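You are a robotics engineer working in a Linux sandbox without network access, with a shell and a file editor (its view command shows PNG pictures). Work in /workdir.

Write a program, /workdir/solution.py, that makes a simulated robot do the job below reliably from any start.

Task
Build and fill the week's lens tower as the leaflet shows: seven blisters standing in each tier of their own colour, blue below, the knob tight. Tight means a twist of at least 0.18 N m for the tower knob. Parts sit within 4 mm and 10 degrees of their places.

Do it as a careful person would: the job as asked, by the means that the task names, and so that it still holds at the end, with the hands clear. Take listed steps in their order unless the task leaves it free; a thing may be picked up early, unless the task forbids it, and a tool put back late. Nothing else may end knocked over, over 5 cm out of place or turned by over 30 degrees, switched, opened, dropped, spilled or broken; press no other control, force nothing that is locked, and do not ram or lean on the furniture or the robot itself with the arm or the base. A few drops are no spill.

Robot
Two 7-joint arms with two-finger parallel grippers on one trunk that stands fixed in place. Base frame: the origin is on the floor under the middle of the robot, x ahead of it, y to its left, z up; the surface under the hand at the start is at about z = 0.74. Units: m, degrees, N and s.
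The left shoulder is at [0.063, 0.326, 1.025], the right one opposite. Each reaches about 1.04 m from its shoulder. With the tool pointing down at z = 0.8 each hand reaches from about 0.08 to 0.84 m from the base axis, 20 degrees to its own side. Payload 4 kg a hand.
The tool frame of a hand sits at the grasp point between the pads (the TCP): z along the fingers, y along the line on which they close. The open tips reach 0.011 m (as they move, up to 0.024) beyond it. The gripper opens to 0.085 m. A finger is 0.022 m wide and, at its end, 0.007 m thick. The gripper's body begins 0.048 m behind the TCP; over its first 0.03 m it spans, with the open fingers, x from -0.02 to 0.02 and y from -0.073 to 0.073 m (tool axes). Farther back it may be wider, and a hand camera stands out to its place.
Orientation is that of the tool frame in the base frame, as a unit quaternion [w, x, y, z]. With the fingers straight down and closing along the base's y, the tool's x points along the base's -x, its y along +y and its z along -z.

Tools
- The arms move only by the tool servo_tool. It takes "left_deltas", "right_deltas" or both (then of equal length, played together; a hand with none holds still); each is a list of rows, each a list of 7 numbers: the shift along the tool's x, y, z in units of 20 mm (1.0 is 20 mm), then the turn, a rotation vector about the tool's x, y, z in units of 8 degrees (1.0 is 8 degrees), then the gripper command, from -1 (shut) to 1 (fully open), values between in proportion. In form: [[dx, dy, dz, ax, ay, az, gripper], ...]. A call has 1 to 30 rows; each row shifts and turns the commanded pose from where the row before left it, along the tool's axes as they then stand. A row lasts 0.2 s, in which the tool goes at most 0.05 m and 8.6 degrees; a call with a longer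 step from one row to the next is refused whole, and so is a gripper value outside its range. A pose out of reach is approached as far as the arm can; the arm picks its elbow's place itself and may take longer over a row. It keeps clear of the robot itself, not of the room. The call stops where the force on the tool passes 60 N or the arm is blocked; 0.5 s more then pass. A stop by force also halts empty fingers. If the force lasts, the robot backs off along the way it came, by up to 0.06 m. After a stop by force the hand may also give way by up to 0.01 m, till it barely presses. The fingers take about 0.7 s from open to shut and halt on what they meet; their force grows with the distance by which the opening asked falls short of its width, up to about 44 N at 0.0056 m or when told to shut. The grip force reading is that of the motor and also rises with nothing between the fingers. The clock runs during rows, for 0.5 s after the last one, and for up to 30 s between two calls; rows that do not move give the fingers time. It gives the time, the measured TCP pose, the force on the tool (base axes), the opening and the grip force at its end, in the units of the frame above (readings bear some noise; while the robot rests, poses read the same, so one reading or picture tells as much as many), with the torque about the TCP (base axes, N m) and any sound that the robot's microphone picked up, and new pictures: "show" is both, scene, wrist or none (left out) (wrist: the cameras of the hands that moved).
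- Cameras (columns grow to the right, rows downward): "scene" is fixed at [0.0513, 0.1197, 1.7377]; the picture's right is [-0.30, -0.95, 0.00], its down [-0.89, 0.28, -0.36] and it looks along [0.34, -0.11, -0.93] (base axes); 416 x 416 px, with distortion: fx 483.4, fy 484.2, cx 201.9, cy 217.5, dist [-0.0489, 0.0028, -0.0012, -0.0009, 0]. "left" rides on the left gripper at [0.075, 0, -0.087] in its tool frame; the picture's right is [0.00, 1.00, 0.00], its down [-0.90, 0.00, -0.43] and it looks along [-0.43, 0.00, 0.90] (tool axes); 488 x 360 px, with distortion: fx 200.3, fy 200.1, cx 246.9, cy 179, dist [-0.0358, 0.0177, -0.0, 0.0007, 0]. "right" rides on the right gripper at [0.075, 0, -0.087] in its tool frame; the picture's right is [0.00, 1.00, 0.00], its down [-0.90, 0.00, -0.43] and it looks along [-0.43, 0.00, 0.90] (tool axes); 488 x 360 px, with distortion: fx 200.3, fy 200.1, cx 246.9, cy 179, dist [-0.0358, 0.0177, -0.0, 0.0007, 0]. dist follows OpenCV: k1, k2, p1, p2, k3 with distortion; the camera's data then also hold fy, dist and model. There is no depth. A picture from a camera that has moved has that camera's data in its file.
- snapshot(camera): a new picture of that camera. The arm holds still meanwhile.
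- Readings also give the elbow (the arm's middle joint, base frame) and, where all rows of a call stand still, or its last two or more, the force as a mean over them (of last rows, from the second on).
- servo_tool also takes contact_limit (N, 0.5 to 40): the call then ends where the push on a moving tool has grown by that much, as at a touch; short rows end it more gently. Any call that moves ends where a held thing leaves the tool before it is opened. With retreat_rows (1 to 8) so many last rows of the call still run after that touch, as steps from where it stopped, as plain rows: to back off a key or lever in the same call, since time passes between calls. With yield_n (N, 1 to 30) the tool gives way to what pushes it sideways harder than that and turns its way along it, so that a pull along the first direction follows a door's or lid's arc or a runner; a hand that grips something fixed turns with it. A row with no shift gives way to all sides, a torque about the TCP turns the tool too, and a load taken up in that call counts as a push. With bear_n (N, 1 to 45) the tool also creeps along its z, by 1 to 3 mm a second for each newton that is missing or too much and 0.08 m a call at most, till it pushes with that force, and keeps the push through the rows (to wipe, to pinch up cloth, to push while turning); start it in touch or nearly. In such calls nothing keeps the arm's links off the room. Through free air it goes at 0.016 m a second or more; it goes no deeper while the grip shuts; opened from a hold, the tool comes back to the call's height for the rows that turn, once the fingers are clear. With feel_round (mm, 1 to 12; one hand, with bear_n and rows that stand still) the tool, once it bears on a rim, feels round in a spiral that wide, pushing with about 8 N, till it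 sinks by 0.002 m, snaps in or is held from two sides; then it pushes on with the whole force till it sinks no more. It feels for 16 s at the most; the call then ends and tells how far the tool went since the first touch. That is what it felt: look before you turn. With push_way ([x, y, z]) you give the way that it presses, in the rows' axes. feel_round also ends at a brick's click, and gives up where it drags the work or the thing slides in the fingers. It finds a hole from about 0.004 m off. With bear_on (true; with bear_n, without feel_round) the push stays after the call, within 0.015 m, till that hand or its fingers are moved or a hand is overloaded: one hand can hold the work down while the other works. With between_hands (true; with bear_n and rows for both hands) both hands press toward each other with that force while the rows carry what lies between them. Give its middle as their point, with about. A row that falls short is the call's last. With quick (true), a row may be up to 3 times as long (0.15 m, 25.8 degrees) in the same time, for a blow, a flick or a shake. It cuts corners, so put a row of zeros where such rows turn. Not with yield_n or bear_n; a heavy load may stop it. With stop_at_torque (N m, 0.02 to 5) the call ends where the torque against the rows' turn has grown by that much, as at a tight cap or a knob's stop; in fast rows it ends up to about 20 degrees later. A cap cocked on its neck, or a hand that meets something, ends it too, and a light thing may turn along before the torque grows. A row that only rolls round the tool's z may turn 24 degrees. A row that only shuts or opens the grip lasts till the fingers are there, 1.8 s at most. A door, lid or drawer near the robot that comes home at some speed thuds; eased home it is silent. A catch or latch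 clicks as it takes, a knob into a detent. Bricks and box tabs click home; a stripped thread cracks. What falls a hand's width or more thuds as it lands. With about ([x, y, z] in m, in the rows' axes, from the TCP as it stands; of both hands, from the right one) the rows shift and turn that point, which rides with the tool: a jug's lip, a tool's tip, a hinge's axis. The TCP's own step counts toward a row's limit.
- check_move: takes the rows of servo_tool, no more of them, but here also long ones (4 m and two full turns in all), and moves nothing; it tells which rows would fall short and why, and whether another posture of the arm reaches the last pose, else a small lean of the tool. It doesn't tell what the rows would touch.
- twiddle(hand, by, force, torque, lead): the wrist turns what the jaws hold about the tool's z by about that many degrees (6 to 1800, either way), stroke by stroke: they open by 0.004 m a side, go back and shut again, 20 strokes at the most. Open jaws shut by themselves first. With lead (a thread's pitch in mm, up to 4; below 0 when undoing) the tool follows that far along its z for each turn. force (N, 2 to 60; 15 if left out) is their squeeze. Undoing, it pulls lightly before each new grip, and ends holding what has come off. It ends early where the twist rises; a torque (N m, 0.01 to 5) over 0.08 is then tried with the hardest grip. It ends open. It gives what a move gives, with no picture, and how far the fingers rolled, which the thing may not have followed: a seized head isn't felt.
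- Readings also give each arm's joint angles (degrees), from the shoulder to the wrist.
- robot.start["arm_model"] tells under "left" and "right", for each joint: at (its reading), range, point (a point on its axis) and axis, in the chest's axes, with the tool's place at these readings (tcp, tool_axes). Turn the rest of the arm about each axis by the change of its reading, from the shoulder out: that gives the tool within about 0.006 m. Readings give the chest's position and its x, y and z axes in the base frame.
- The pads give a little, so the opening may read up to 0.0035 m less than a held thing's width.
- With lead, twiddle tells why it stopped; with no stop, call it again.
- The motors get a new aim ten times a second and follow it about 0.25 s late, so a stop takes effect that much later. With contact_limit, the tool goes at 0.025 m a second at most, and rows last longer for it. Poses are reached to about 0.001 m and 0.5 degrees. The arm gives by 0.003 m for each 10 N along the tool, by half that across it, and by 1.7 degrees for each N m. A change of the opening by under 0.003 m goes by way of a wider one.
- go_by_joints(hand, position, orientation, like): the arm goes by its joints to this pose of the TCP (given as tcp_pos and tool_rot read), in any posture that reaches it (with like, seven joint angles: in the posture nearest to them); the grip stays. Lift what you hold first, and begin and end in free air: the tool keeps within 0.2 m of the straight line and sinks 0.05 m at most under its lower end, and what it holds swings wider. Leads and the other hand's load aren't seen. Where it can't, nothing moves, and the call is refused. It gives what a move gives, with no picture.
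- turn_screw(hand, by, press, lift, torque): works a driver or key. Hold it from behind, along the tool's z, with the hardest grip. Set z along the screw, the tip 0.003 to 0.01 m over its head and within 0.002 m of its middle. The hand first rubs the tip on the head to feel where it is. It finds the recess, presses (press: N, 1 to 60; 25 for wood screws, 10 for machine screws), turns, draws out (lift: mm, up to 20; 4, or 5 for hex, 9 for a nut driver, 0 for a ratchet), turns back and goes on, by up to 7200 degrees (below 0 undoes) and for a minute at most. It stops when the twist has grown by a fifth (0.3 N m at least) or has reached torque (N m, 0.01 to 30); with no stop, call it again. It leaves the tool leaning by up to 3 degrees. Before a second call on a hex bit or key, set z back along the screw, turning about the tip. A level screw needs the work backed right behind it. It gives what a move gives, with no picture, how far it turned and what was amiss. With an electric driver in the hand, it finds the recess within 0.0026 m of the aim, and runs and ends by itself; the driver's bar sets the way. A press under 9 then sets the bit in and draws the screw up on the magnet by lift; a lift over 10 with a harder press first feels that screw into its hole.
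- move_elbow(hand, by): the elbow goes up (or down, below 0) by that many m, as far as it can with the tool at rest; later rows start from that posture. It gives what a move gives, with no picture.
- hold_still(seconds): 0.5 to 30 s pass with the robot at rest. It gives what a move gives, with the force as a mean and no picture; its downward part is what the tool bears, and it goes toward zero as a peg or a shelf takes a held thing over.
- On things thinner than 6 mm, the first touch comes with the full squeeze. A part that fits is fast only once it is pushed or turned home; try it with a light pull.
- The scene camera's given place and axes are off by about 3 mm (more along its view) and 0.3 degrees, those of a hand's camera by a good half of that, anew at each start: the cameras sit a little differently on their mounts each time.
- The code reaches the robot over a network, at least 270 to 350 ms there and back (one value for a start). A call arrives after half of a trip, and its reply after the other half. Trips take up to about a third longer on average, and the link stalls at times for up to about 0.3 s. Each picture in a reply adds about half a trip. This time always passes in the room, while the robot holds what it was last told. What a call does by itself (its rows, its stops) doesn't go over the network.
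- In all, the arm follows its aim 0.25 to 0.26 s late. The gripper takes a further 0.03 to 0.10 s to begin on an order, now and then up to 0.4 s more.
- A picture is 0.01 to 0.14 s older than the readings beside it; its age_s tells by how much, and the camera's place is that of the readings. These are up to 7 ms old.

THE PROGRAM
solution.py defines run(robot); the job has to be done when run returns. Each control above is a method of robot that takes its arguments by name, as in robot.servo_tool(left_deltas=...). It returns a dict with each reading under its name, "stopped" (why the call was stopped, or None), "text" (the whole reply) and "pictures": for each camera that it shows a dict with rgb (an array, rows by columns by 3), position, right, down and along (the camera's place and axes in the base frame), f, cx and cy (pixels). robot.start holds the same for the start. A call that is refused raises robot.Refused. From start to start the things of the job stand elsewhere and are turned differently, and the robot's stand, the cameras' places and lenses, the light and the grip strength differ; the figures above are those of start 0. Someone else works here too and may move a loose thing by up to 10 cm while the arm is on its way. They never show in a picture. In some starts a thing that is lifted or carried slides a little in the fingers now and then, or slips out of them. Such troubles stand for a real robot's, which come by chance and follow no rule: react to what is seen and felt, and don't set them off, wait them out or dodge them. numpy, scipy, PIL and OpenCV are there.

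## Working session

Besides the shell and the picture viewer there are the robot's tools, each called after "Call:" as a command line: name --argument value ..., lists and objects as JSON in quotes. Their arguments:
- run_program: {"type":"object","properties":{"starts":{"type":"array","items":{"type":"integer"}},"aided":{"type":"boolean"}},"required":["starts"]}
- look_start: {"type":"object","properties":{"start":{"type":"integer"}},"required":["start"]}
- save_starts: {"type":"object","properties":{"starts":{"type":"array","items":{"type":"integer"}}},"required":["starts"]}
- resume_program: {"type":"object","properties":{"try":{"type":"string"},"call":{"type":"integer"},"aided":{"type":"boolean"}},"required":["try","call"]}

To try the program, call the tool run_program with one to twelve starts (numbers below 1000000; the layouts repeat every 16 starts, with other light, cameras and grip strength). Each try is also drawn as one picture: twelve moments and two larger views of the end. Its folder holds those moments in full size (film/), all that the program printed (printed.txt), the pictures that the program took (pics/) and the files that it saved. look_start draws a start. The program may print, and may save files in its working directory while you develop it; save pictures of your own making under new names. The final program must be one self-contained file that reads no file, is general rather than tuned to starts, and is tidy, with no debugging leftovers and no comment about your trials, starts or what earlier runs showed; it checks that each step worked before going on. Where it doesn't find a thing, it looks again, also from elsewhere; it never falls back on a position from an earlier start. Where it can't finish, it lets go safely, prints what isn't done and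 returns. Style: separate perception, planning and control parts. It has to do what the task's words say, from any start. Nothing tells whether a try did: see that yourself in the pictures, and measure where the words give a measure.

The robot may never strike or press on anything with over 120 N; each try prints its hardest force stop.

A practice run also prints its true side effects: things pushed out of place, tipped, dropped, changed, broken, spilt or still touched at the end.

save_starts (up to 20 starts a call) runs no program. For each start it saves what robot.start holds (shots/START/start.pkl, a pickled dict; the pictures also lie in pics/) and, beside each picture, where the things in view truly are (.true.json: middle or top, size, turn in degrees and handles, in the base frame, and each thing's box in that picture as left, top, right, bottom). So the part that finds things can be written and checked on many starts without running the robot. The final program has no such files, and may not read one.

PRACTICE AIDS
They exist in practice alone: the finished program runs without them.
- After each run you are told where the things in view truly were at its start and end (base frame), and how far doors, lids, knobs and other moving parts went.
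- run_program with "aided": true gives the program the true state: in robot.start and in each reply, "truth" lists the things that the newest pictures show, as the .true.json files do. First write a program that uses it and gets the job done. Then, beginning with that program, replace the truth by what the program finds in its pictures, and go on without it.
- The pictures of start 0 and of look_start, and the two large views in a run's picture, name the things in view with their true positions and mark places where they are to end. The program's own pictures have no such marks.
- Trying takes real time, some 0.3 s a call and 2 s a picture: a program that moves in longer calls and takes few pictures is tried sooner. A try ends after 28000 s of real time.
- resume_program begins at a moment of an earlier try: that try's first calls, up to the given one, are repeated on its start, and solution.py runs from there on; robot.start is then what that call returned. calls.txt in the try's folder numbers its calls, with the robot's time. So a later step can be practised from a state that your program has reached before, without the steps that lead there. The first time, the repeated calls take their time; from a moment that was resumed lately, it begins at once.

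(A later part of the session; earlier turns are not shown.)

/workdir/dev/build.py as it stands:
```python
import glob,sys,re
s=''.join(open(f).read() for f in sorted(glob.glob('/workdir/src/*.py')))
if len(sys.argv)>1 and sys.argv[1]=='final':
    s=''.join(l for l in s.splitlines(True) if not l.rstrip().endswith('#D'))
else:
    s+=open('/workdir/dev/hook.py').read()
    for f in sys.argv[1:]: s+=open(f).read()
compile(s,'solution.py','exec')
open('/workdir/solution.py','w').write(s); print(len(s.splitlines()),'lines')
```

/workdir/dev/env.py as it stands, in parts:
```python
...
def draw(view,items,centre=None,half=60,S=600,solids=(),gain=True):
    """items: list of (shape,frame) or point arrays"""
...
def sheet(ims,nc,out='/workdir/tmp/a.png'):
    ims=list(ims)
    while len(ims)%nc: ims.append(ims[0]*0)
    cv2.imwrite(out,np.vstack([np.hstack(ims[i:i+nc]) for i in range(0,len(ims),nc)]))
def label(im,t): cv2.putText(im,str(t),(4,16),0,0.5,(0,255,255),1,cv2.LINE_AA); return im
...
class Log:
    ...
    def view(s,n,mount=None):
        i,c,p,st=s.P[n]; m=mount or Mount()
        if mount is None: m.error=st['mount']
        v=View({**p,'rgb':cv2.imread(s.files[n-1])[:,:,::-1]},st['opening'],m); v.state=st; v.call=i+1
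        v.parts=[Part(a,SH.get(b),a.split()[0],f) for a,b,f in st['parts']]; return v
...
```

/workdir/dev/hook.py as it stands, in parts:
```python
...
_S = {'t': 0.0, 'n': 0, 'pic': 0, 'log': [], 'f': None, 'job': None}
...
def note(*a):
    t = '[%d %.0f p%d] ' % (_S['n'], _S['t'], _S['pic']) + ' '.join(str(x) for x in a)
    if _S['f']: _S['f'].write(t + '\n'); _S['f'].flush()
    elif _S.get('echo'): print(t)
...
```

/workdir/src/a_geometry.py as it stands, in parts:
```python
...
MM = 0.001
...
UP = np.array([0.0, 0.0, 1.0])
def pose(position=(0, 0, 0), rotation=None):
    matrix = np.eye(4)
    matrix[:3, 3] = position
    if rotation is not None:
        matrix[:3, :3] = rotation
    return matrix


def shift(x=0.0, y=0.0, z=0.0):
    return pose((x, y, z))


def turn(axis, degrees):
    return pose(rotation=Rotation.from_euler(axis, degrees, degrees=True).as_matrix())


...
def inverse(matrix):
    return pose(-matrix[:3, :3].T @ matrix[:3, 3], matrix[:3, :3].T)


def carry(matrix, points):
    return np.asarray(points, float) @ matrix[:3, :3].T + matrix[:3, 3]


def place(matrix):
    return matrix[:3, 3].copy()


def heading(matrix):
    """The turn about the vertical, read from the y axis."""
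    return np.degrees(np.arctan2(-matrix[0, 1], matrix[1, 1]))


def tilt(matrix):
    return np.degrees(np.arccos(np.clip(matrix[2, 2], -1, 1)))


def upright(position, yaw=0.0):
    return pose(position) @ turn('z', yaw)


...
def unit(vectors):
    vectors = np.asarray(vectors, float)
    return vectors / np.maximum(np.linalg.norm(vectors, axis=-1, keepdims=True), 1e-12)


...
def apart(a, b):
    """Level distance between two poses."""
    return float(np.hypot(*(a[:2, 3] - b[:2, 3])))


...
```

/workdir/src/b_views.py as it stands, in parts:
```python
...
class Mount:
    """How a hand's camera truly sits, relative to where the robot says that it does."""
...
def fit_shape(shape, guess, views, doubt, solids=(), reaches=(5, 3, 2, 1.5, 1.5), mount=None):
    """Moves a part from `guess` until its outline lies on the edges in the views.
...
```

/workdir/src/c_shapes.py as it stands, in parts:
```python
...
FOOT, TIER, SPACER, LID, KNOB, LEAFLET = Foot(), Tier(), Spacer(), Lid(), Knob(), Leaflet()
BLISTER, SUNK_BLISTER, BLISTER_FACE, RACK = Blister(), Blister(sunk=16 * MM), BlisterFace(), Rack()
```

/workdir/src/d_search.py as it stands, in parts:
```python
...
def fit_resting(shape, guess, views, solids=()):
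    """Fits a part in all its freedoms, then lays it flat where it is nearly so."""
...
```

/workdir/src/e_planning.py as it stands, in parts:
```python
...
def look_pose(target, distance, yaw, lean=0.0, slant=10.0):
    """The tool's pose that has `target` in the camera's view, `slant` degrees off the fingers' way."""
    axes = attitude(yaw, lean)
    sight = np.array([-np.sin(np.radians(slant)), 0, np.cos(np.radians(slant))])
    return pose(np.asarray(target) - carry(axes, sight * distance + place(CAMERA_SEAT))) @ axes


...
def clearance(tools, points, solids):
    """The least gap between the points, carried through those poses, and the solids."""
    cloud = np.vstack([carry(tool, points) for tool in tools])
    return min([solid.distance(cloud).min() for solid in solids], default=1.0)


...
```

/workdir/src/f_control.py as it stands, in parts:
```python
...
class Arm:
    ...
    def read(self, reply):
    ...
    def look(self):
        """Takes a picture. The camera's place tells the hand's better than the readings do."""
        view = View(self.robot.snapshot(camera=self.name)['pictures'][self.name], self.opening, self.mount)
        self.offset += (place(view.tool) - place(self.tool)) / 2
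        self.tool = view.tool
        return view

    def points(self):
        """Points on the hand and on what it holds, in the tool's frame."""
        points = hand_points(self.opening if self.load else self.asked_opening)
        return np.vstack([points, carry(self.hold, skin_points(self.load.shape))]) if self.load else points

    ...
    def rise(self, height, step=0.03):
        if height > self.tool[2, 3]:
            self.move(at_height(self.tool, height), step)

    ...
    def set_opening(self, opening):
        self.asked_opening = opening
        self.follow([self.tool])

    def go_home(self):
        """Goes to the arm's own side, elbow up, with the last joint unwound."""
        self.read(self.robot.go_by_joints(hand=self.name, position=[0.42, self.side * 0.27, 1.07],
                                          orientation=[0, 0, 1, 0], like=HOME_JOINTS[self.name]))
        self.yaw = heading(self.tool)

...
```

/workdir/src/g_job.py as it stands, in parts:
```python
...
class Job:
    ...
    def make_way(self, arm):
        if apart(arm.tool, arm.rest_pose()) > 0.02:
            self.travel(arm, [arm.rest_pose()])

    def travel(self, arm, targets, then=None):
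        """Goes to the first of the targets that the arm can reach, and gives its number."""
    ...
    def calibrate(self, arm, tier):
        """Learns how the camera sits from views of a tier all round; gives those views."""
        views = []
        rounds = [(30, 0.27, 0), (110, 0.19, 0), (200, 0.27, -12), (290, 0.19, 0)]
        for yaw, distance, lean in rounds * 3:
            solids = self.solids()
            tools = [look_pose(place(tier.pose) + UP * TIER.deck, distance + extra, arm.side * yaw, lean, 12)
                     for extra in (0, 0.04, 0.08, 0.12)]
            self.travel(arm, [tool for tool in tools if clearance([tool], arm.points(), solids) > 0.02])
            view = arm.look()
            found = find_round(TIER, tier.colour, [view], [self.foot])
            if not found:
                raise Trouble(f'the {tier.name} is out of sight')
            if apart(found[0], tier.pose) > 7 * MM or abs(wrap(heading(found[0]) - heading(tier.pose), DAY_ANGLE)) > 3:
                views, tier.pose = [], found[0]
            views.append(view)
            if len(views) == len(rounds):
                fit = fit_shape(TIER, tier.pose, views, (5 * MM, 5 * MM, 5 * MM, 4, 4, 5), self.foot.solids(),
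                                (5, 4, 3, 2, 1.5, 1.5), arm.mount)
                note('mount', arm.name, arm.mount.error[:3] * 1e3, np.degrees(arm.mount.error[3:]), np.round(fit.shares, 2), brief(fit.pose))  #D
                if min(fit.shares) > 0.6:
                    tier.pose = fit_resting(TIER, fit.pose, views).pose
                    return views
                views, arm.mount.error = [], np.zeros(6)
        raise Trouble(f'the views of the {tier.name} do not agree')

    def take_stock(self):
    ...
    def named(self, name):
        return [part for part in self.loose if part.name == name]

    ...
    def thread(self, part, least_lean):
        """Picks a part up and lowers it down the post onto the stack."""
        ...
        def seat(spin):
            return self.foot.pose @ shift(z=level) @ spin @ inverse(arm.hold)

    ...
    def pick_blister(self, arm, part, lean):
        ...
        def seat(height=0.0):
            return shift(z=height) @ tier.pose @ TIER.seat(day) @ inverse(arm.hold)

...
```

```bash
cd /workdir; for s in 0 2 5; do echo "== $s"; grep -E "mount" runs/011_start$s/notes.txt | cut -c1-110; grep -E "tower purple|engage|TRUE hold purple bl" runs/011_start$s/notes.txt | tail -22 | cut -c1-110 | awk 'NR<=14'; done
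```

```text
== 0
[30 56 p8] mount right [-0.3 -0.2  2. ] [-0.3  0.1  0. ] [1. 1. 1. 1.] (495.8 -118.0 745.4 y25.8 t0.1)
[45 88 p12] mount left [-1.2  0.1  1.6] [-0.3  0.1  0. ] [1. 1. 1. 1.] (493.2 256.1 746.1 y26.9 t0.2)
[367 596 p82]    TRUE hold purple blister [-2.1  0.1 -0. ] z 885 {'yaw': 180.0, 'tilt': 0}
[367 596 p82] tower purple tier share 0.77 n 125 moved [-1.2 -0.5 -0. ] -0.7
[369 599 p83]    TRUE hold purple blister [-2.6 -0.6  0.7] z 849 {'yaw': 179.0, 'tilt': 0}
[369 599 p83] tower purple tier share 0.73 n 70 moved [ 0.1  0.8 -0. ] 0.5
[372 603 p83] engage 3 False from [ 0.1 -0. ] at [-0.2  0.9 12.8] F [-1.  -0.2 -0.1]
[385 620 p86]    TRUE hold purple blister [-151.6 -214.3  -34.3] z 802 {'yaw': -129.0, 'tilt': 0}
[388 625 p87]    TRUE hold purple blister [-15.3 -28.5 -56.1] z 884 {'yaw': 179.0, 'tilt': 0}
[388 625 p87] tower purple tier share 0.70 n 130 moved [ 0.  -1.7 -0. ] -2.5
[390 628 p88]    TRUE hold purple blister [-18.4 -29.6 -21.9] z 850 {'yaw': 179.0, 'tilt': 0}
[390 628 p88] tower purple tier share 0.63 n 78 moved [-0.8  0.5 -0. ] 0.9
[392 631 p88] engage 4 False from [ 0.3 -0. ] at [ 0.6  1.1 13.7] F [ 0.5  0.4 -0.2]
[407 650 p91]    TRUE hold purple blister [-151.  -162.2  -33.8] z 802 {'yaw': -129.0, 'tilt': 0}
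[411 661 p92]    TRUE hold purple blister [-48.8  39.  -56.2] z 884 {'yaw': 23.0, 'tilt': 0}
[411 661 p92] tower purple tier share 0.58 n 118 moved [ 2.1 -1.3 -0. ] -0.5
== 2
[30 51 p8] mount right [-0.2  0.3 -0.5] [-0.2  0.   0. ] [1.  1.  1.  0.9] (596.1 -359.0 742.9 y9.2 t4.7)
[50 95 p14] mount left [-1.9 -0.2  1.6] [-0.2 -0.   0. ] [1. 1. 1. 1.] (568.3 183.4 746.7 y3.9 t0.1)
[428 692 p96] engage 5 False from [-0.2  0.1] at [ 0.   0.3 11.8] F [-0.7 -0.1 -0.2]
[443 716 p99]    TRUE hold purple blister [-153.3 -214.4  -32.9] z 802 {'yaw': -129.0, 'tilt': 0}
[447 725 p100]    TRUE hold purple blister [-16.3  30.1 -55.7] z 884 {'yaw': 27.0, 'tilt': 0}
[447 725 p100] tower purple tier share 0.66 n 98 moved [ 0.2  0.  -0. ] 0.7
[449 727 p101]    TRUE hold purple blister [-14.7  32.3 -21. ] z 849 {'yaw': 27.0, 'tilt': 0}
[449 727 p101] tower purple tier share 0.54 n 57 moved [-0.7  0.2 -0. ] 5.1
[451 731 p101] engage 6 True from [0.3 0.1] at [ 0.3  0.4 15.8] F [ 0.4 -0.1  0.5]
[452 731 p102]    TRUE hold purple blister [-12.   29.  -15.9] z 844 {'yaw': 27.0, 'tilt': 0}
[457 738 p102] engage 6 True from [ 0.3 -0.4] at [-0.6 -0.5 15.5] F [-1.2  0.1  0.7]
[458 738 p103]    TRUE hold purple blister [-11.5  29.8 -15.8] z 844 {'yaw': 27.0, 'tilt': 0}
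[462 743 p103] engage 6 True from [-0.2  0.3] at [-0.4  0.  15.3] F [0.4 0.7 0.8]
[463 743 p104]    TRUE hold purple blister [-11.4  29.4 -15.6] z 844 {'yaw': 27.0, 'tilt': 0}
[468 750 p104] engage 6 True from [-0.9 -0.6] at [ 0.8 -0.  15.7] F [-0.7  0.   0.9]
[469 750 p105]    TRUE hold purple blister [-12.3  28.6 -15.8] z 844 {'yaw': 27.0, 'tilt': 0}
== 5
[30 50 p8] mount right [ 1.  -1.6  2. ] [-0.1 -0.   0. ] [1. 1. 1. 1.] (548.1 -249.7 745.7 y26.0 t0.2)
[45 83 p12] mount left [ 0.9 -1.8  1.3] [-0.2  0.1  0. ] [1. 1. 1. 1.] (547.1 167.8 746.4 y25.7 t0.1)
[416 665 p93] engage 5 False from [0.2 0.4] at [ 0.2 -0.2 10.8] F [0.3 0.4 0.1]
[429 687 p96]    TRUE hold purple blister [-152.5 -214.8  -34.7] z 802 {'yaw': -128.0, 'tilt': 0}
[433 696 p97]    TRUE hold purple blister [-16.2  32.  -56.1] z 884 {'yaw': 26.0, 'tilt': 0}
[433 696 p97] tower purple tier share 0.58 n 104 moved [ 1.6 -0.1 -0. ] -0.3
[435 698 p98]    TRUE hold purple blister [-16.1  30.5 -21.3] z 849 {'yaw': 26.0, 'tilt': 0}
[435 698 p98] tower purple tier share 0.56 n 54 moved [-1.8  0.9 -0. ] 5.3
[440 705 p98] engage 6 True from [-0.2  0.6] at [-0.2  0.1 15.8] F [ 0.1 -0.9  1.3]
[441 705 p99]    TRUE hold purple blister [-12.   28.2 -16.1] z 844 {'yaw': 26.0, 'tilt': 0}
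[443 708 p99] engage 6 True from [0.1 0.2] at [-0.3 -0.7 15.5] F [ 0.7  0.2 -0.2]
[444 708 p100]    TRUE hold purple blister [-12.   29.  -15.7] z 844 {'yaw': 26.0, 'tilt': 0}
[448 714 p100] engage 6 True from [-0.1  0.2] at [-0.6  0.6 15.7] F [-0.5 -0.3  1. ]
[449 714 p101]    TRUE hold purple blister [-11.6  27.7 -16. ] z 844 {'yaw': 26.0, 'tilt': 0}
[451 717 p101] engage 6 True from [-0.3 -0.2] at [-0.4  0.1 15.6] F [-0.7  0.1  0.4]
[452 717 p102]    TRUE hold purple blister [-11.8  28.1 -15.8] z 844 {'yaw': 26.0, 'tilt': 0}
```

```bash
cd /workdir; cat > tmp/v2.py <<'E'
exec(open('/workdir/dev/env.py').read())
ims=[]
for a in sys.argv[1:]:
    r,ns=a.split(':'); L=Log(r)
    for n in map(int,ns.split(',')):
        v=L.view(n); st=v.state
        tier=[p for p in v.parts if p.shape is TIER and p.pose[2,3]>0.76][-1]
        solids=[s for p in v.parts if p is not tier and p.shape for s in p.solids()]
        if st['hold'] is not None: solids+=BLISTER.solids(v.tool@st['hold'])
        ims.append(label(draw(v,[(TIER,tier.pose)],centre=carry(tier.pose,(0,0,0.025)),half=85,S=500,solids=solids),n))
sheet(ims,3)
E
python tmp/v2.py 011_start5:67,75,95,97,98 011_start0:93 2>&1 | tail -3
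```

```text
(no output)
```

View /workdir/tmp/a.png

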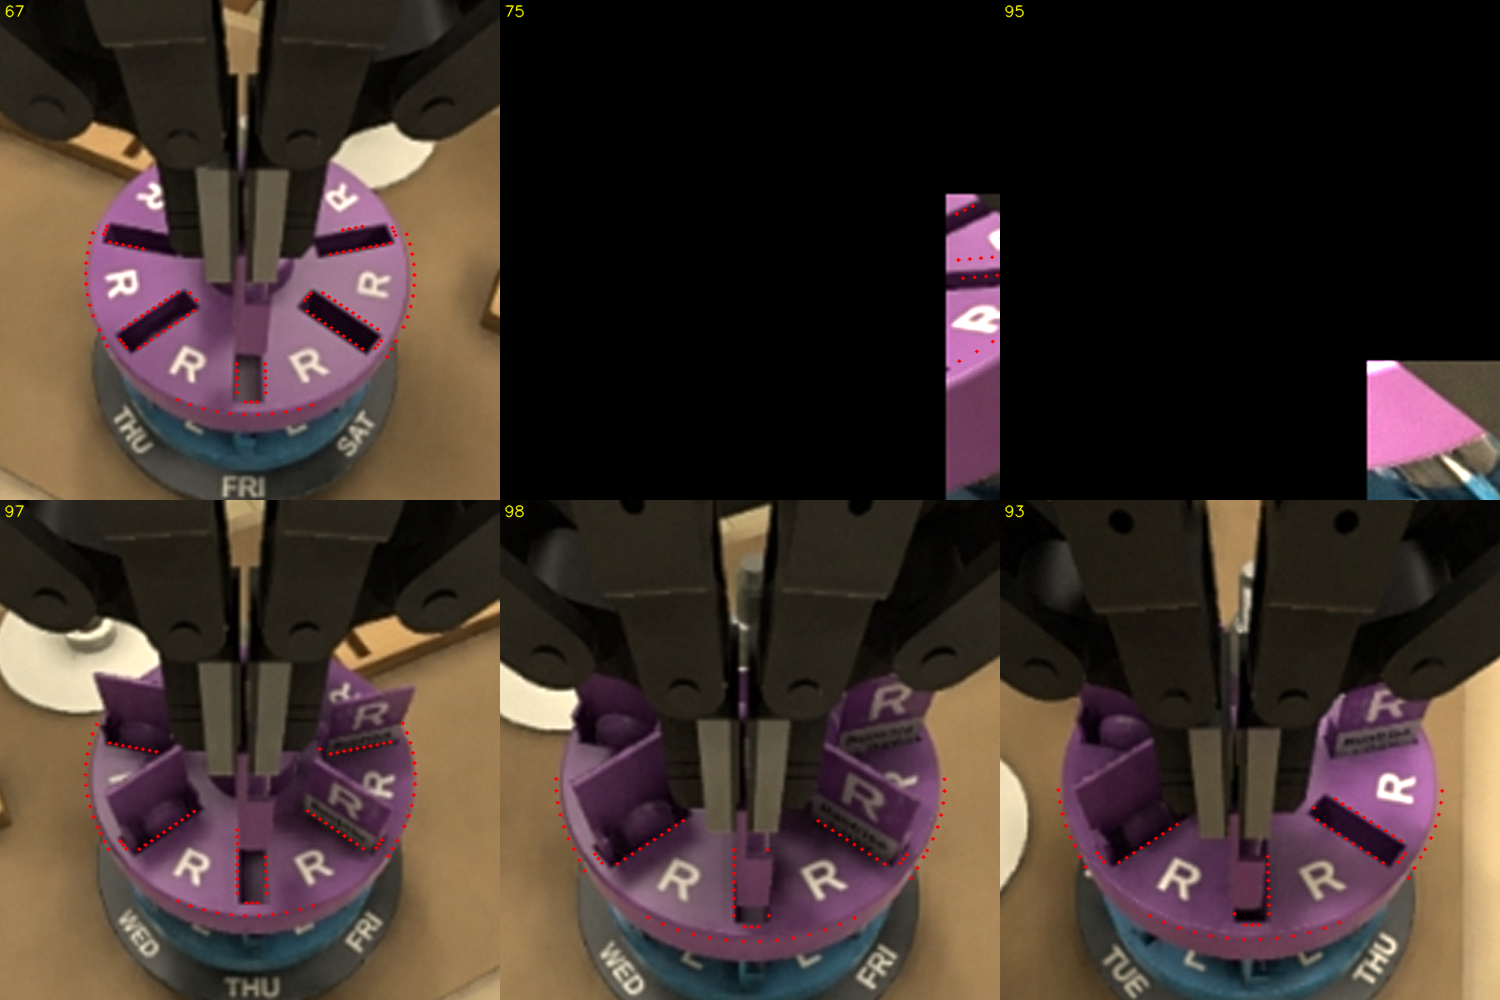

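```bash
cd /workdir; cat > tmp/k1.py <<'E'
exec(open('/workdir/dev/env.py').read())
import re
for r in ['011_start0','011_start2','011_start5','011_start4','011_start7','011_start11']:
    L=Log(r)
    for l in open(L.d+'/notes.txt'):
        m=re.match(r'\[\d+ \d+ p(\d+)\] mount (\w+) .*\((\S+) (\S+) (\S+) y(\S+) t(\S+)\)',l)
        if not m or float(m[7])>1: continue
        n=int(m[1]); M=Mount(); V=[L.view(k,M) for k in range(n-3,n+1)]
        T=upright((float(m[3])/1e3,float(m[4])/1e3,0.748),float(m[6])); foot=[p for p in V[0].parts if p.shape is FOOT][0]
        f=fit_shape(TIER,T,V,(5*MM,5*MM,1e-5,1e-3,1e-3,5),foot.solids(),(5,4,3,2,1.5,1.5),M)
        zs=[place(fit_shape(TIER,f.pose,[v],(5*MM,5*MM,5*MM,1e-3,1e-3,5),foot.solids(),(2,1.5)).pose)[2]*1e3-748 for v in V]
        ff=[fit_shape(FOOT,foot.pose,[v],(5*MM,5*MM,5*MM,1e-3,1e-3,1e-3),[],(4,2,1.5)) for v in V]
        print(r,m[2],'mount',M.error[:3]*1e3,np.degrees(M.error[3:]),'dz per view',np.array(zs),'foot',np.array([place(f.pose)[2]*1e3-748 if f.count>70 else np.nan for f in ff]))
E
python tmp/k1.py
```

```text
011_start0 right mount [-0.2   1.3  -0.25] [-0.17  0.11  0.06] dz per view [ 1.44 -0.01  1.04 -0.03] foot [nan nan nan nan]
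011_start0 left mount [-1.22  1.26 -0.01] [-0.18  0.11 -0.08] dz per view [ 0.07  0.04  0.49 -0.12] foot [nan nan nan nan]
011_start2 left mount [-1.87  0.64  0.4 ] [-0.16 -0.01  0.04] dz per view [ 0.55 -0.01  0.43 -0.06] foot [nan nan nan nan]
011_start5 right mount [ 1.03 -0.21  0.04] [-0.02 -0.05  0.07] dz per view [ 0.49  0.03  0.37 -0.17] foot [nan nan nan nan]
011_start5 left mount [ 0.91 -0.78 -0.14] [-0.14  0.12  0.06] dz per view [ 0.27  0.05  0.41 -0.1 ] foot [nan nan nan nan]
011_start4 right mount [-1.01  1.62 -3.13] [-0.07  0.25  0.06] dz per view [ 1.31 -0.01  0.94 -0.45] foot [nan nan nan nan]
011_start4 left mount [ 1.08  2.09 -1.16] [-0.18 -0.04 -0.  ] dz per view [ 0.5  -0.09  1.   -0.1 ] foot [nan nan nan nan]
011_start7 right mount [ 0.97  1.44 -4.12] [-0.17 -0.12 -0.01] dz per view [ 0.98 -0.23  1.01 -0.09] foot [nan nan nan nan]
011_start7 left mount [ 0.59  1.33 -0.03] [-0.32  0.19  0.04] dz per view [ 0.53 -0.07  0.46 -0.08] foot [nan nan nan nan]
011_start11 left mount [ 1.09 -1.55 -2.52] [-0.34 -0.07 -0.01] dz per view [ 0.25 -0.28 -0.05  0.17] foot [   nan    nan -13.95    nan]
```

```bash
cd /workdir; cat > dev/e7.py <<'E'
def _run(robot):
    import random
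    job = Job(robot); job.left.go_home(); job.right.go_home()
    T = robot.start['truth']; rnd = random.Random(int(robot.start['left_tcp_pos'][0] * 1e4))
    job.take_stock()
    tier = job.named('blue tier')[0]; job.thread(tier, 34)
    for colour, arm, other in (('blue', job.left, job.right), ('purple', job.right, job.left)):
        job.make_way(other)
        for k, part in enumerate(job.named(colour + ' blister')[::-1]):
            try: job.pick_blister(arm, part, 8)
            except Trouble as t: note('trouble', t); continue
            H = inverse(arm.hold); P = part.pose
            kind = ['rack', 'way', 'deck', 'rim', 'slot', 'deck', 'way'][k] if colour == 'blue' else ['rack', 'way', 'rack', 'way', 'way', 'rim', 'way'][k]
            day = (k * 3) % 7; S = tier.pose @ TIER.seat(day)
            if kind == 'rack': W = shift(rnd.uniform(-.01, .01), rnd.uniform(-.012, .012), 0.056) @ P @ turn('z', rnd.uniform(-30, 30))
            elif kind == 'way': a = rnd.uniform(0.3, 0.55); W = upright((*(place(P) * (1 - a) + a * place(job.foot.pose))[:2] + [rnd.uniform(-.04, .08), 0], 0.815), heading(P) + rnd.uniform(-150, 150))
            elif kind == 'deck': W = S @ shift(rnd.uniform(0, .012), rnd.uniform(-.004, .004), 0.03)
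            elif kind == 'slot': W = S @ shift(0.003, 0, 0.03)
            else: W = S @ shift(rnd.uniform(.02, .04), 0, 0.035)
            if kind in ('way', 'rack') and apart(W, job.foot.pose) < 0.1: W = shift(*(unit((place(W) - place(job.foot.pose)) * (1, 1, 0)) * (0.1 - apart(W, job.foot.pose)))) @ W
            W = W @ turn('x', rnd.choice([-12, -5, 0, 5, 12])) @ turn('y', rnd.choice([0, 0, 0, 25]) if kind != 'deck' else 0)
            try: job.travel(arm, [W @ H])
            except Trouble as t: note('trouble', t)
            here = place(arm.tool @ arm.hold); arm.load = None; arm.set_opening(0.04); arm.rise(arm.tool[2, 3] + 0.04); arm.asked_opening = 0.085
            first = _S['pic'] + 1; y0 = rnd.uniform(0, 360); n = 0
            for yaw in y0 + np.array([0, 120, 240, 60, 180, 300]):
                tools = [look_pose(here * (1, 1, 0) + UP * 0.77, d, yaw, 10, 22) for d in (0.2, 0.24, 0.28)]
                try: job.travel(arm, [t for t in tools if clearance([t], arm.points(), job.solids()) > 0.02])
                except Trouble: continue
                arm.look(); n += 1
                if n == 3: break
            TT = [t for t in _S['log'][-1]['reply'].get('truth', []) if colour + ' lens' in t['name']]
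            note('DROP', colour, kind, first, _S['pic'], *here, [(t['centre'], t['yaw'], t['tilt']) for t in TT if t['tilt'] > 3 or abs(t['centre'][2] - 0.775) > 0.002])
E
python - <<'E'
def sub(f,a,b,n=1):
    s=open(f).read(); assert s.count(a)>=1,(f,a); open(f,'w').write(s.replace(a,b) if n==0 else s.replace(a,b,n))
sub('/workdir/src/g_job.py',"""                fit = fit_shape(TIER, tier.pose, views, (5 * MM, 5 * MM, 5 * MM, 4, 4, 5), self.foot.solids(),
""","""                tier.pose = fit_resting(TIER, tier.pose, views).pose
                sway = (1e-5, 1e-3, 1e-3) if tilt(tier.pose) < 0.1 else (1.5 * MM, 4, 4)
                fit = fit_shape(TIER, tier.pose, views, (5 * MM, 5 * MM, *sway, 5), self.foot.solids(),
""")
E
python dev/build.py dev/e7.py
```

```text
1498 lines
```

Call:
run_program --starts '[0,5,9]' --aided true

```text
start 0: the program ran to its end; ended at 231 s after 94 calls; force stops 0; side effects: none; picture: runs/014_start0/film.png
truly, at the start (base frame, m): tower foot middle [0.471, 0.05, 0.829], turned -90.0 degrees; blue tier middle [0.494, 0.257, 0.765], turned -38.0 degrees; spacer ring middle [0.247, 0.346, 0.761], turned 165.0 degrees; blue lens blister middle [0.376, 0.165, 0.775], turned 0.0 degrees; blue lens blister middle [0.376, 0.217, 0.775], turned 0.0 degrees; blue lens blister middle [0.376, 0.269, 0.775], turned 0.0 degrees; blue lens blister middle [0.376, 0.321, 0.775], turned 0.0 degrees; blue lens blister middle [0.296, 0.191, 0.775], turned 0.0 degrees; blue lens blister middle [0.296, 0.243, 0.775], turned 0.0 degrees; blue lens blister middle [0.296, 0.295, 0.775], turned 0.0 degrees; purple tier middle [0.496, -0.118, 0.765], turned -90.0 degrees; spacer ring middle [0.314, -0.308, 0.753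], turned -132.0 degrees; purple lens blister middle [0.376, -0.065, 0.775], turned -180.0 degrees; purple lens blister middle [0.376, -0.117, 0.775], turned -180.0 degrees; purple lens blister middle [0.376, -0.169, 0.775], turned -180.0 degrees; purple lens blister middle [0.376, -0.221, 0.775], turned -180.0 degrees
truly, at the end (base frame, m): tower foot middle [0.471, 0.05, 0.829], turned -90.0 degrees; blue tier middle [0.473, 0.211, 0.765], turned -38.0 degrees; spacer ring middle [0.247, 0.346, 0.761], turned 165.0 degrees; blue lens blister middle [0.376, 0.165, 0.775], turned 0.0 degrees; blue lens blister middle [0.376, 0.217, 0.775], turned 0.0 degrees; blue lens blister middle [0.376, 0.269, 0.775], turned 0.0 degrees; blue lens blister middle [0.376, 0.321, 0.775], turned 0.0 degrees; blue lens blister middle [0.296, 0.191, 0.775], turned 0.0 degrees; blue lens blister middle [0.296, 0.243, 0.775], turned 0.0 degrees; blue lens blister middle [0.296, 0.295, 0.775], turned 0.0 degrees; purple tier middle [0.496, -0.118, 0.765], turned -90.0 degrees; spacer ring middle [0.314, -0.308, 0.753], turned -132.0 degrees; purple lens blister middle [0.376, -0.065, 0.775], turned -180.0 degrees; purple lens blister middle [0.376, -0.117, 0.775], turned -180.0 degrees; purple lens blister middle [0.376, -0.169, 0.775], turned -180.0 degrees; purple lens blister middle [0.376, -0.221, 0.775], turned -180.0 degrees
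ile "solution.py", line 1461, in run
    try: _run(_Proxy(robot))
         ~~~~^^^^^^^^^^^^^^^
  File "solution.py", line 1471, in _run
    tier = job.named('blue tier')[0]; job.thread(tier, 34)
                                      ~~~~~~~~~~^^^^^^^^^^
  File "solution.py", line 1283, in thread
    arm = self.pick_up(part, least_lean)
  File "solution.py", line 1268, in pick_up
    raise Trouble(f'the {part.name} could not be picked up')
<run_path>.Trouble: the blue tier could not be picked up

start 5: the program ran to its end; ended at 711 s after 409 calls; force stops 0; side effects: none; picture: runs/014_start5/film.png
truly, at the start (base frame, m): tower foot middle [0.521, 0.0, 0.829], turned -90.0 degrees; blue tier middle [0.546, 0.168, 0.765], turned -90.0 degrees; spacer ring middle [0.51, 0.279, 0.761], turned -122.0 degrees; blue lens blister middle [0.426, 0.115, 0.775], turned 0.0 degrees; blue lens blister middle [0.426, 0.167, 0.775], turned 0.0 degrees; blue lens blister middle [0.426, 0.219, 0.775], turned 0.0 degrees; blue lens blister middle [0.426, 0.271, 0.775], turned 0.0 degrees; blue lens blister middle [0.346, 0.141, 0.775], turned 0.0 degrees; blue lens blister middle [0.346, 0.193, 0.775], turned 0.0 degrees; blue lens blister middle [0.346, 0.245, 0.775], turned 0.0 degrees; purple tier middle [0.548, -0.25, 0.765], turned -90.0 degrees; spacer ring middle [0.423, -0.35, 0.753], turned -97.0 degrees; purple lens blister middle [0.426, -0.115, 0.775], turned -180.0 degrees; purple lens blister middle [0.426, -0.167, 0.775], turned -180.0 degrees; purple lens blister middle [0.426, -0.219, 0.775], turned -180.0 degrees; purple lens blister middle [0.426, -0.271, 0.775], turned -180.0 degrees
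truly, at the end (base frame, m): tower foot middle [0.521, 0.001, 0.829], turned -90.0 degrees; blue tier middle [0.522, 0.001, 0.781], turned -90.0 degrees; spacer ring middle [0.51, 0.279, 0.761], turned -122.0 degrees; blue lens blister middle [0.516, 0.1, 0.771], turned -28.0 degrees; blue lens blister middle [0.528, 0.034, 0.797], turned 78.0 degrees; blue lens blister middle [0.433, 0.22, 0.778], turned 0.0 degrees; blue lens blister middle [0.436, 0.043, 0.754], turned 155.0 degrees; blue lens blister middle [0.551, -0.014, 0.797], turned -25.0 degrees; blue lens blister middle [0.41, 0.074, 0.753], turned -149.0 degrees; blue lens blister middle [0.341, 0.229, 0.768], turned -20.0 degrees; purple tier middle [0.548, -0.25, 0.765], turned -90.0 degrees; spacer ring middle [0.423, -0.35, 0.753], turned -97.0 degrees; purple lens blister middle [0.533, -0.1, 0.771], turned 144.0 degrees; purple lens blister middle [0.55, 0.122, 0.762], turned 29.0 degrees; purple lens blister middle [0.461, -0.16, 0.762], turned -151.0 degrees; purple lens blister middle [0.489, -0.135, 0.762], turned -87.0 degrees

start 9: the program ran to its end; ended at 617 s after 366 calls; force stops 0; side effects: none; picture: runs/014_start9/film.png
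truly, at the start (base frame, m): tower foot middle [0.456, -0.038, 0.829], turned 2.0 degrees; blue tier middle [0.496, 0.118, 0.765], turned -90.0 degrees; spacer ring middle [0.579, 0.23, 0.759], turned 125.0 degrees; blue lens blister middle [0.376, 0.065, 0.775], turned 0.0 degrees; blue lens blister middle [0.376, 0.117, 0.775], turned 0.0 degrees; blue lens blister middle [0.376, 0.169, 0.775], turned 0.0 degrees; blue lens blister middle [0.376, 0.221, 0.775], turned 0.0 degrees; blue lens blister middle [0.296, 0.091, 0.775], turned 0.0 degrees; blue lens blister middle [0.296, 0.143, 0.775], turned 0.0 degrees; blue lens blister middle [0.296, 0.195, 0.775], turned 0.0 degrees; purple tier middle [0.496, -0.218, 0.765], turned -90.0 degrees; spacer ring middle [0.403, -0.426, 0.753], turned -75.0 degrees; purple lens blister middle [0.376, -0.165, 0.775], turned -180.0 degrees; purple lens blister middle [0.376, -0.217, 0.775], turned -180.0 degrees; purple lens blister middle [0.376, -0.269, 0.775], turned -180.0 degrees; purple lens blister middle [0.376, -0.321, 0.775], turned -180.0 degrees
truly, at the end (base frame, m): tower foot middle [0.456, -0.038, 0.829], turned 2.0 degrees; blue tier middle [0.456, -0.037, 0.781], turned -100.0 degrees; spacer ring middle [0.579, 0.23, 0.759], turned 125.0 degrees; blue lens blister middle [0.487, 0.079, 0.752], turned -127.0 degrees; blue lens blister middle [0.459, 0.011, 0.788], turned 65.0 degrees; blue lens blister middle [0.458, -0.071, 0.798], turned -84.0 degrees; blue lens blister middle [0.412, 0.047, 0.752], turned 150.0 degrees; blue lens blister middle [0.483, -0.059, 0.797], turned -38.0 degrees; blue lens blister middle [0.341, 0.03, 0.762], turned 80.0 degrees; blue lens blister middle [0.296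, 0.154, 0.768], turned 0.0 degrees; purple tier middle [0.496, -0.218, 0.765], turned -90.0 degrees; spacer ring middle [0.403, -0.426, 0.753], turned -75.0 degrees; purple lens blister middle [0.414, -0.127, 0.771], turned -163.0 degrees; purple lens blister middle [0.376, -0.216, 0.775], turned 180.0 degrees; purple lens blister middle [0.376, -0.268, 0.775], turned -180.0 degrees; purple lens blister middle [0.428, -0.184, 0.752], turned 170.0 degrees
```

```bash
cd /workdir; for s in 0 5 9; do grep -E "DROP|trouble|Error|stopped" runs/014_start$s/notes.txt | cut -c1-60; done
```

```text
[106 196 p26] DROP blue rack 24 26 0.3528823613533871 0.2529
[128 236 p31] DROP blue way 29 31 0.43797781681248954 0.1016
[150 273 p36] DROP blue deck 34 36 0.5598958220699489 -0.019
[173 321 p41] DROP blue rim 39 41 0.47838547942765564 0.0555
[186 339 p43] trouble the left arm finds no way
[198 360 p46] DROP blue slot 44 46 0.42642377868843084 0.217
[221 403 p51] DROP blue deck 49 51 0.5344742202757192 0.0433
[245 442 p56] DROP blue way 54 56 0.5186437642857431 0.10124
[272 488 p61] DROP purple rack 59 61 0.3490058219211929 -0.2
[296 525 p66] DROP purple way 64 66 0.37560655933532267 -0.1
[320 562 p71] DROP purple rack 69 71 0.343589301953964 -0.14
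[342 594 p76] DROP purple way 74 76 0.4449432023867744 -0.15
[364 632 p81] DROP purple way 79 81 0.47008632005656203 -0.1
[386 674 p86] DROP purple rim 84 86 0.538147059368406 0.0625
[409 710 p91] DROP purple way 89 91 0.531774855278622 -0.100
[95 172 p24] DROP blue rack 22 24 0.2956501903859903 0.18335
[117 208 p29] DROP blue way 27 29 0.370475389526699 0.045323
[138 242 p34] DROP blue deck 32 34 0.4916983442460175 -0.063
[160 284 p39] DROP blue rim 37 39 0.42584956891171094 0.0188
[183 327 p44] DROP blue slot 42 44 0.4583175593552792 -0.080
[205 369 p49] DROP blue deck 47 49 0.46997619481591674 0.001
[227 404 p54] DROP blue way 52 54 0.4204356428921515 0.05718
[230 409 p54] trouble the right arm finds no way
[256 451 p59] DROP purple way 57 59 0.38423053204185376 -0.1
[265 463 p61] trouble the right arm finds no way
[277 482 p64] DROP purple rack 62 64 0.2961617393545199 -0.1
[303 522 p69] DROP purple way 67 69 0.4419701158523027 -0.20
[312 531 p71] trouble the right arm finds no way
[324 552 p74] DROP purple way 72 74 0.37527197041870486 -0.2
[333 561 p76] trouble the right arm finds no way
[344 580 p79] DROP purple rim 77 79 0.37430147787164675 -0.2
[366 616 p84] DROP purple way 82 84 0.4138386857358363 -0.12
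```

```bash
cd /workdir && ls && ls src dev tmp runs | head -120 && wc -l src/*.py
```

```text
dev
pics
runs
shots
solution.py
src
start0
tmp
dev:
build.py
e1.py
e2.py
e3.py
e4.py
e5.py
e6.py
e7.py
env.py
hook.py
lib0.py
lib1.py
vis.py

runs:
002_start10
003_start0
004_start0
005_start1
005_start3
006_start0
006_start11
006_start12
006_start14
006_start17
006_start2
006_start22
006_start4
006_start5
006_start7
006_start8
006_start9
007_start0
007_start11
007_start2
007_start7
008_start0
009_start0
010_start0
010_start2
010_start7
011_start0
011_start11
011_start2
011_start4
011_start5
011_start7
012_start11
012_start4
012_start7
013_start1
013_start11
013_start4
013_start7
014_start0
014_start5
014_start9

src:
a_geometry.py
b_views.py
c_shapes.py
d_search.py
e_planning.py
f_control.py
g_job.py

tmp:
a.png
b.png
c1.py
crop.py
k1.py
lf.py
m1.py
m10.py
m2.py
m3.py
m4.py
m5.py
m6.py
m7.py
m8.py
m9.py
mont.png
mont.py
s0.png
s1.py
sheet.py
t.py
t1.py
t2.py
t3.py
tab.py
v1.py
v2.py
  143 src/a_geometry.py
  270 src/b_views.py
  221 src/c_shapes.py
  193 src/d_search.py
  118 src/e_planning.py
  110 src/f_control.py
  358 src/g_job.py
 1413 total
```

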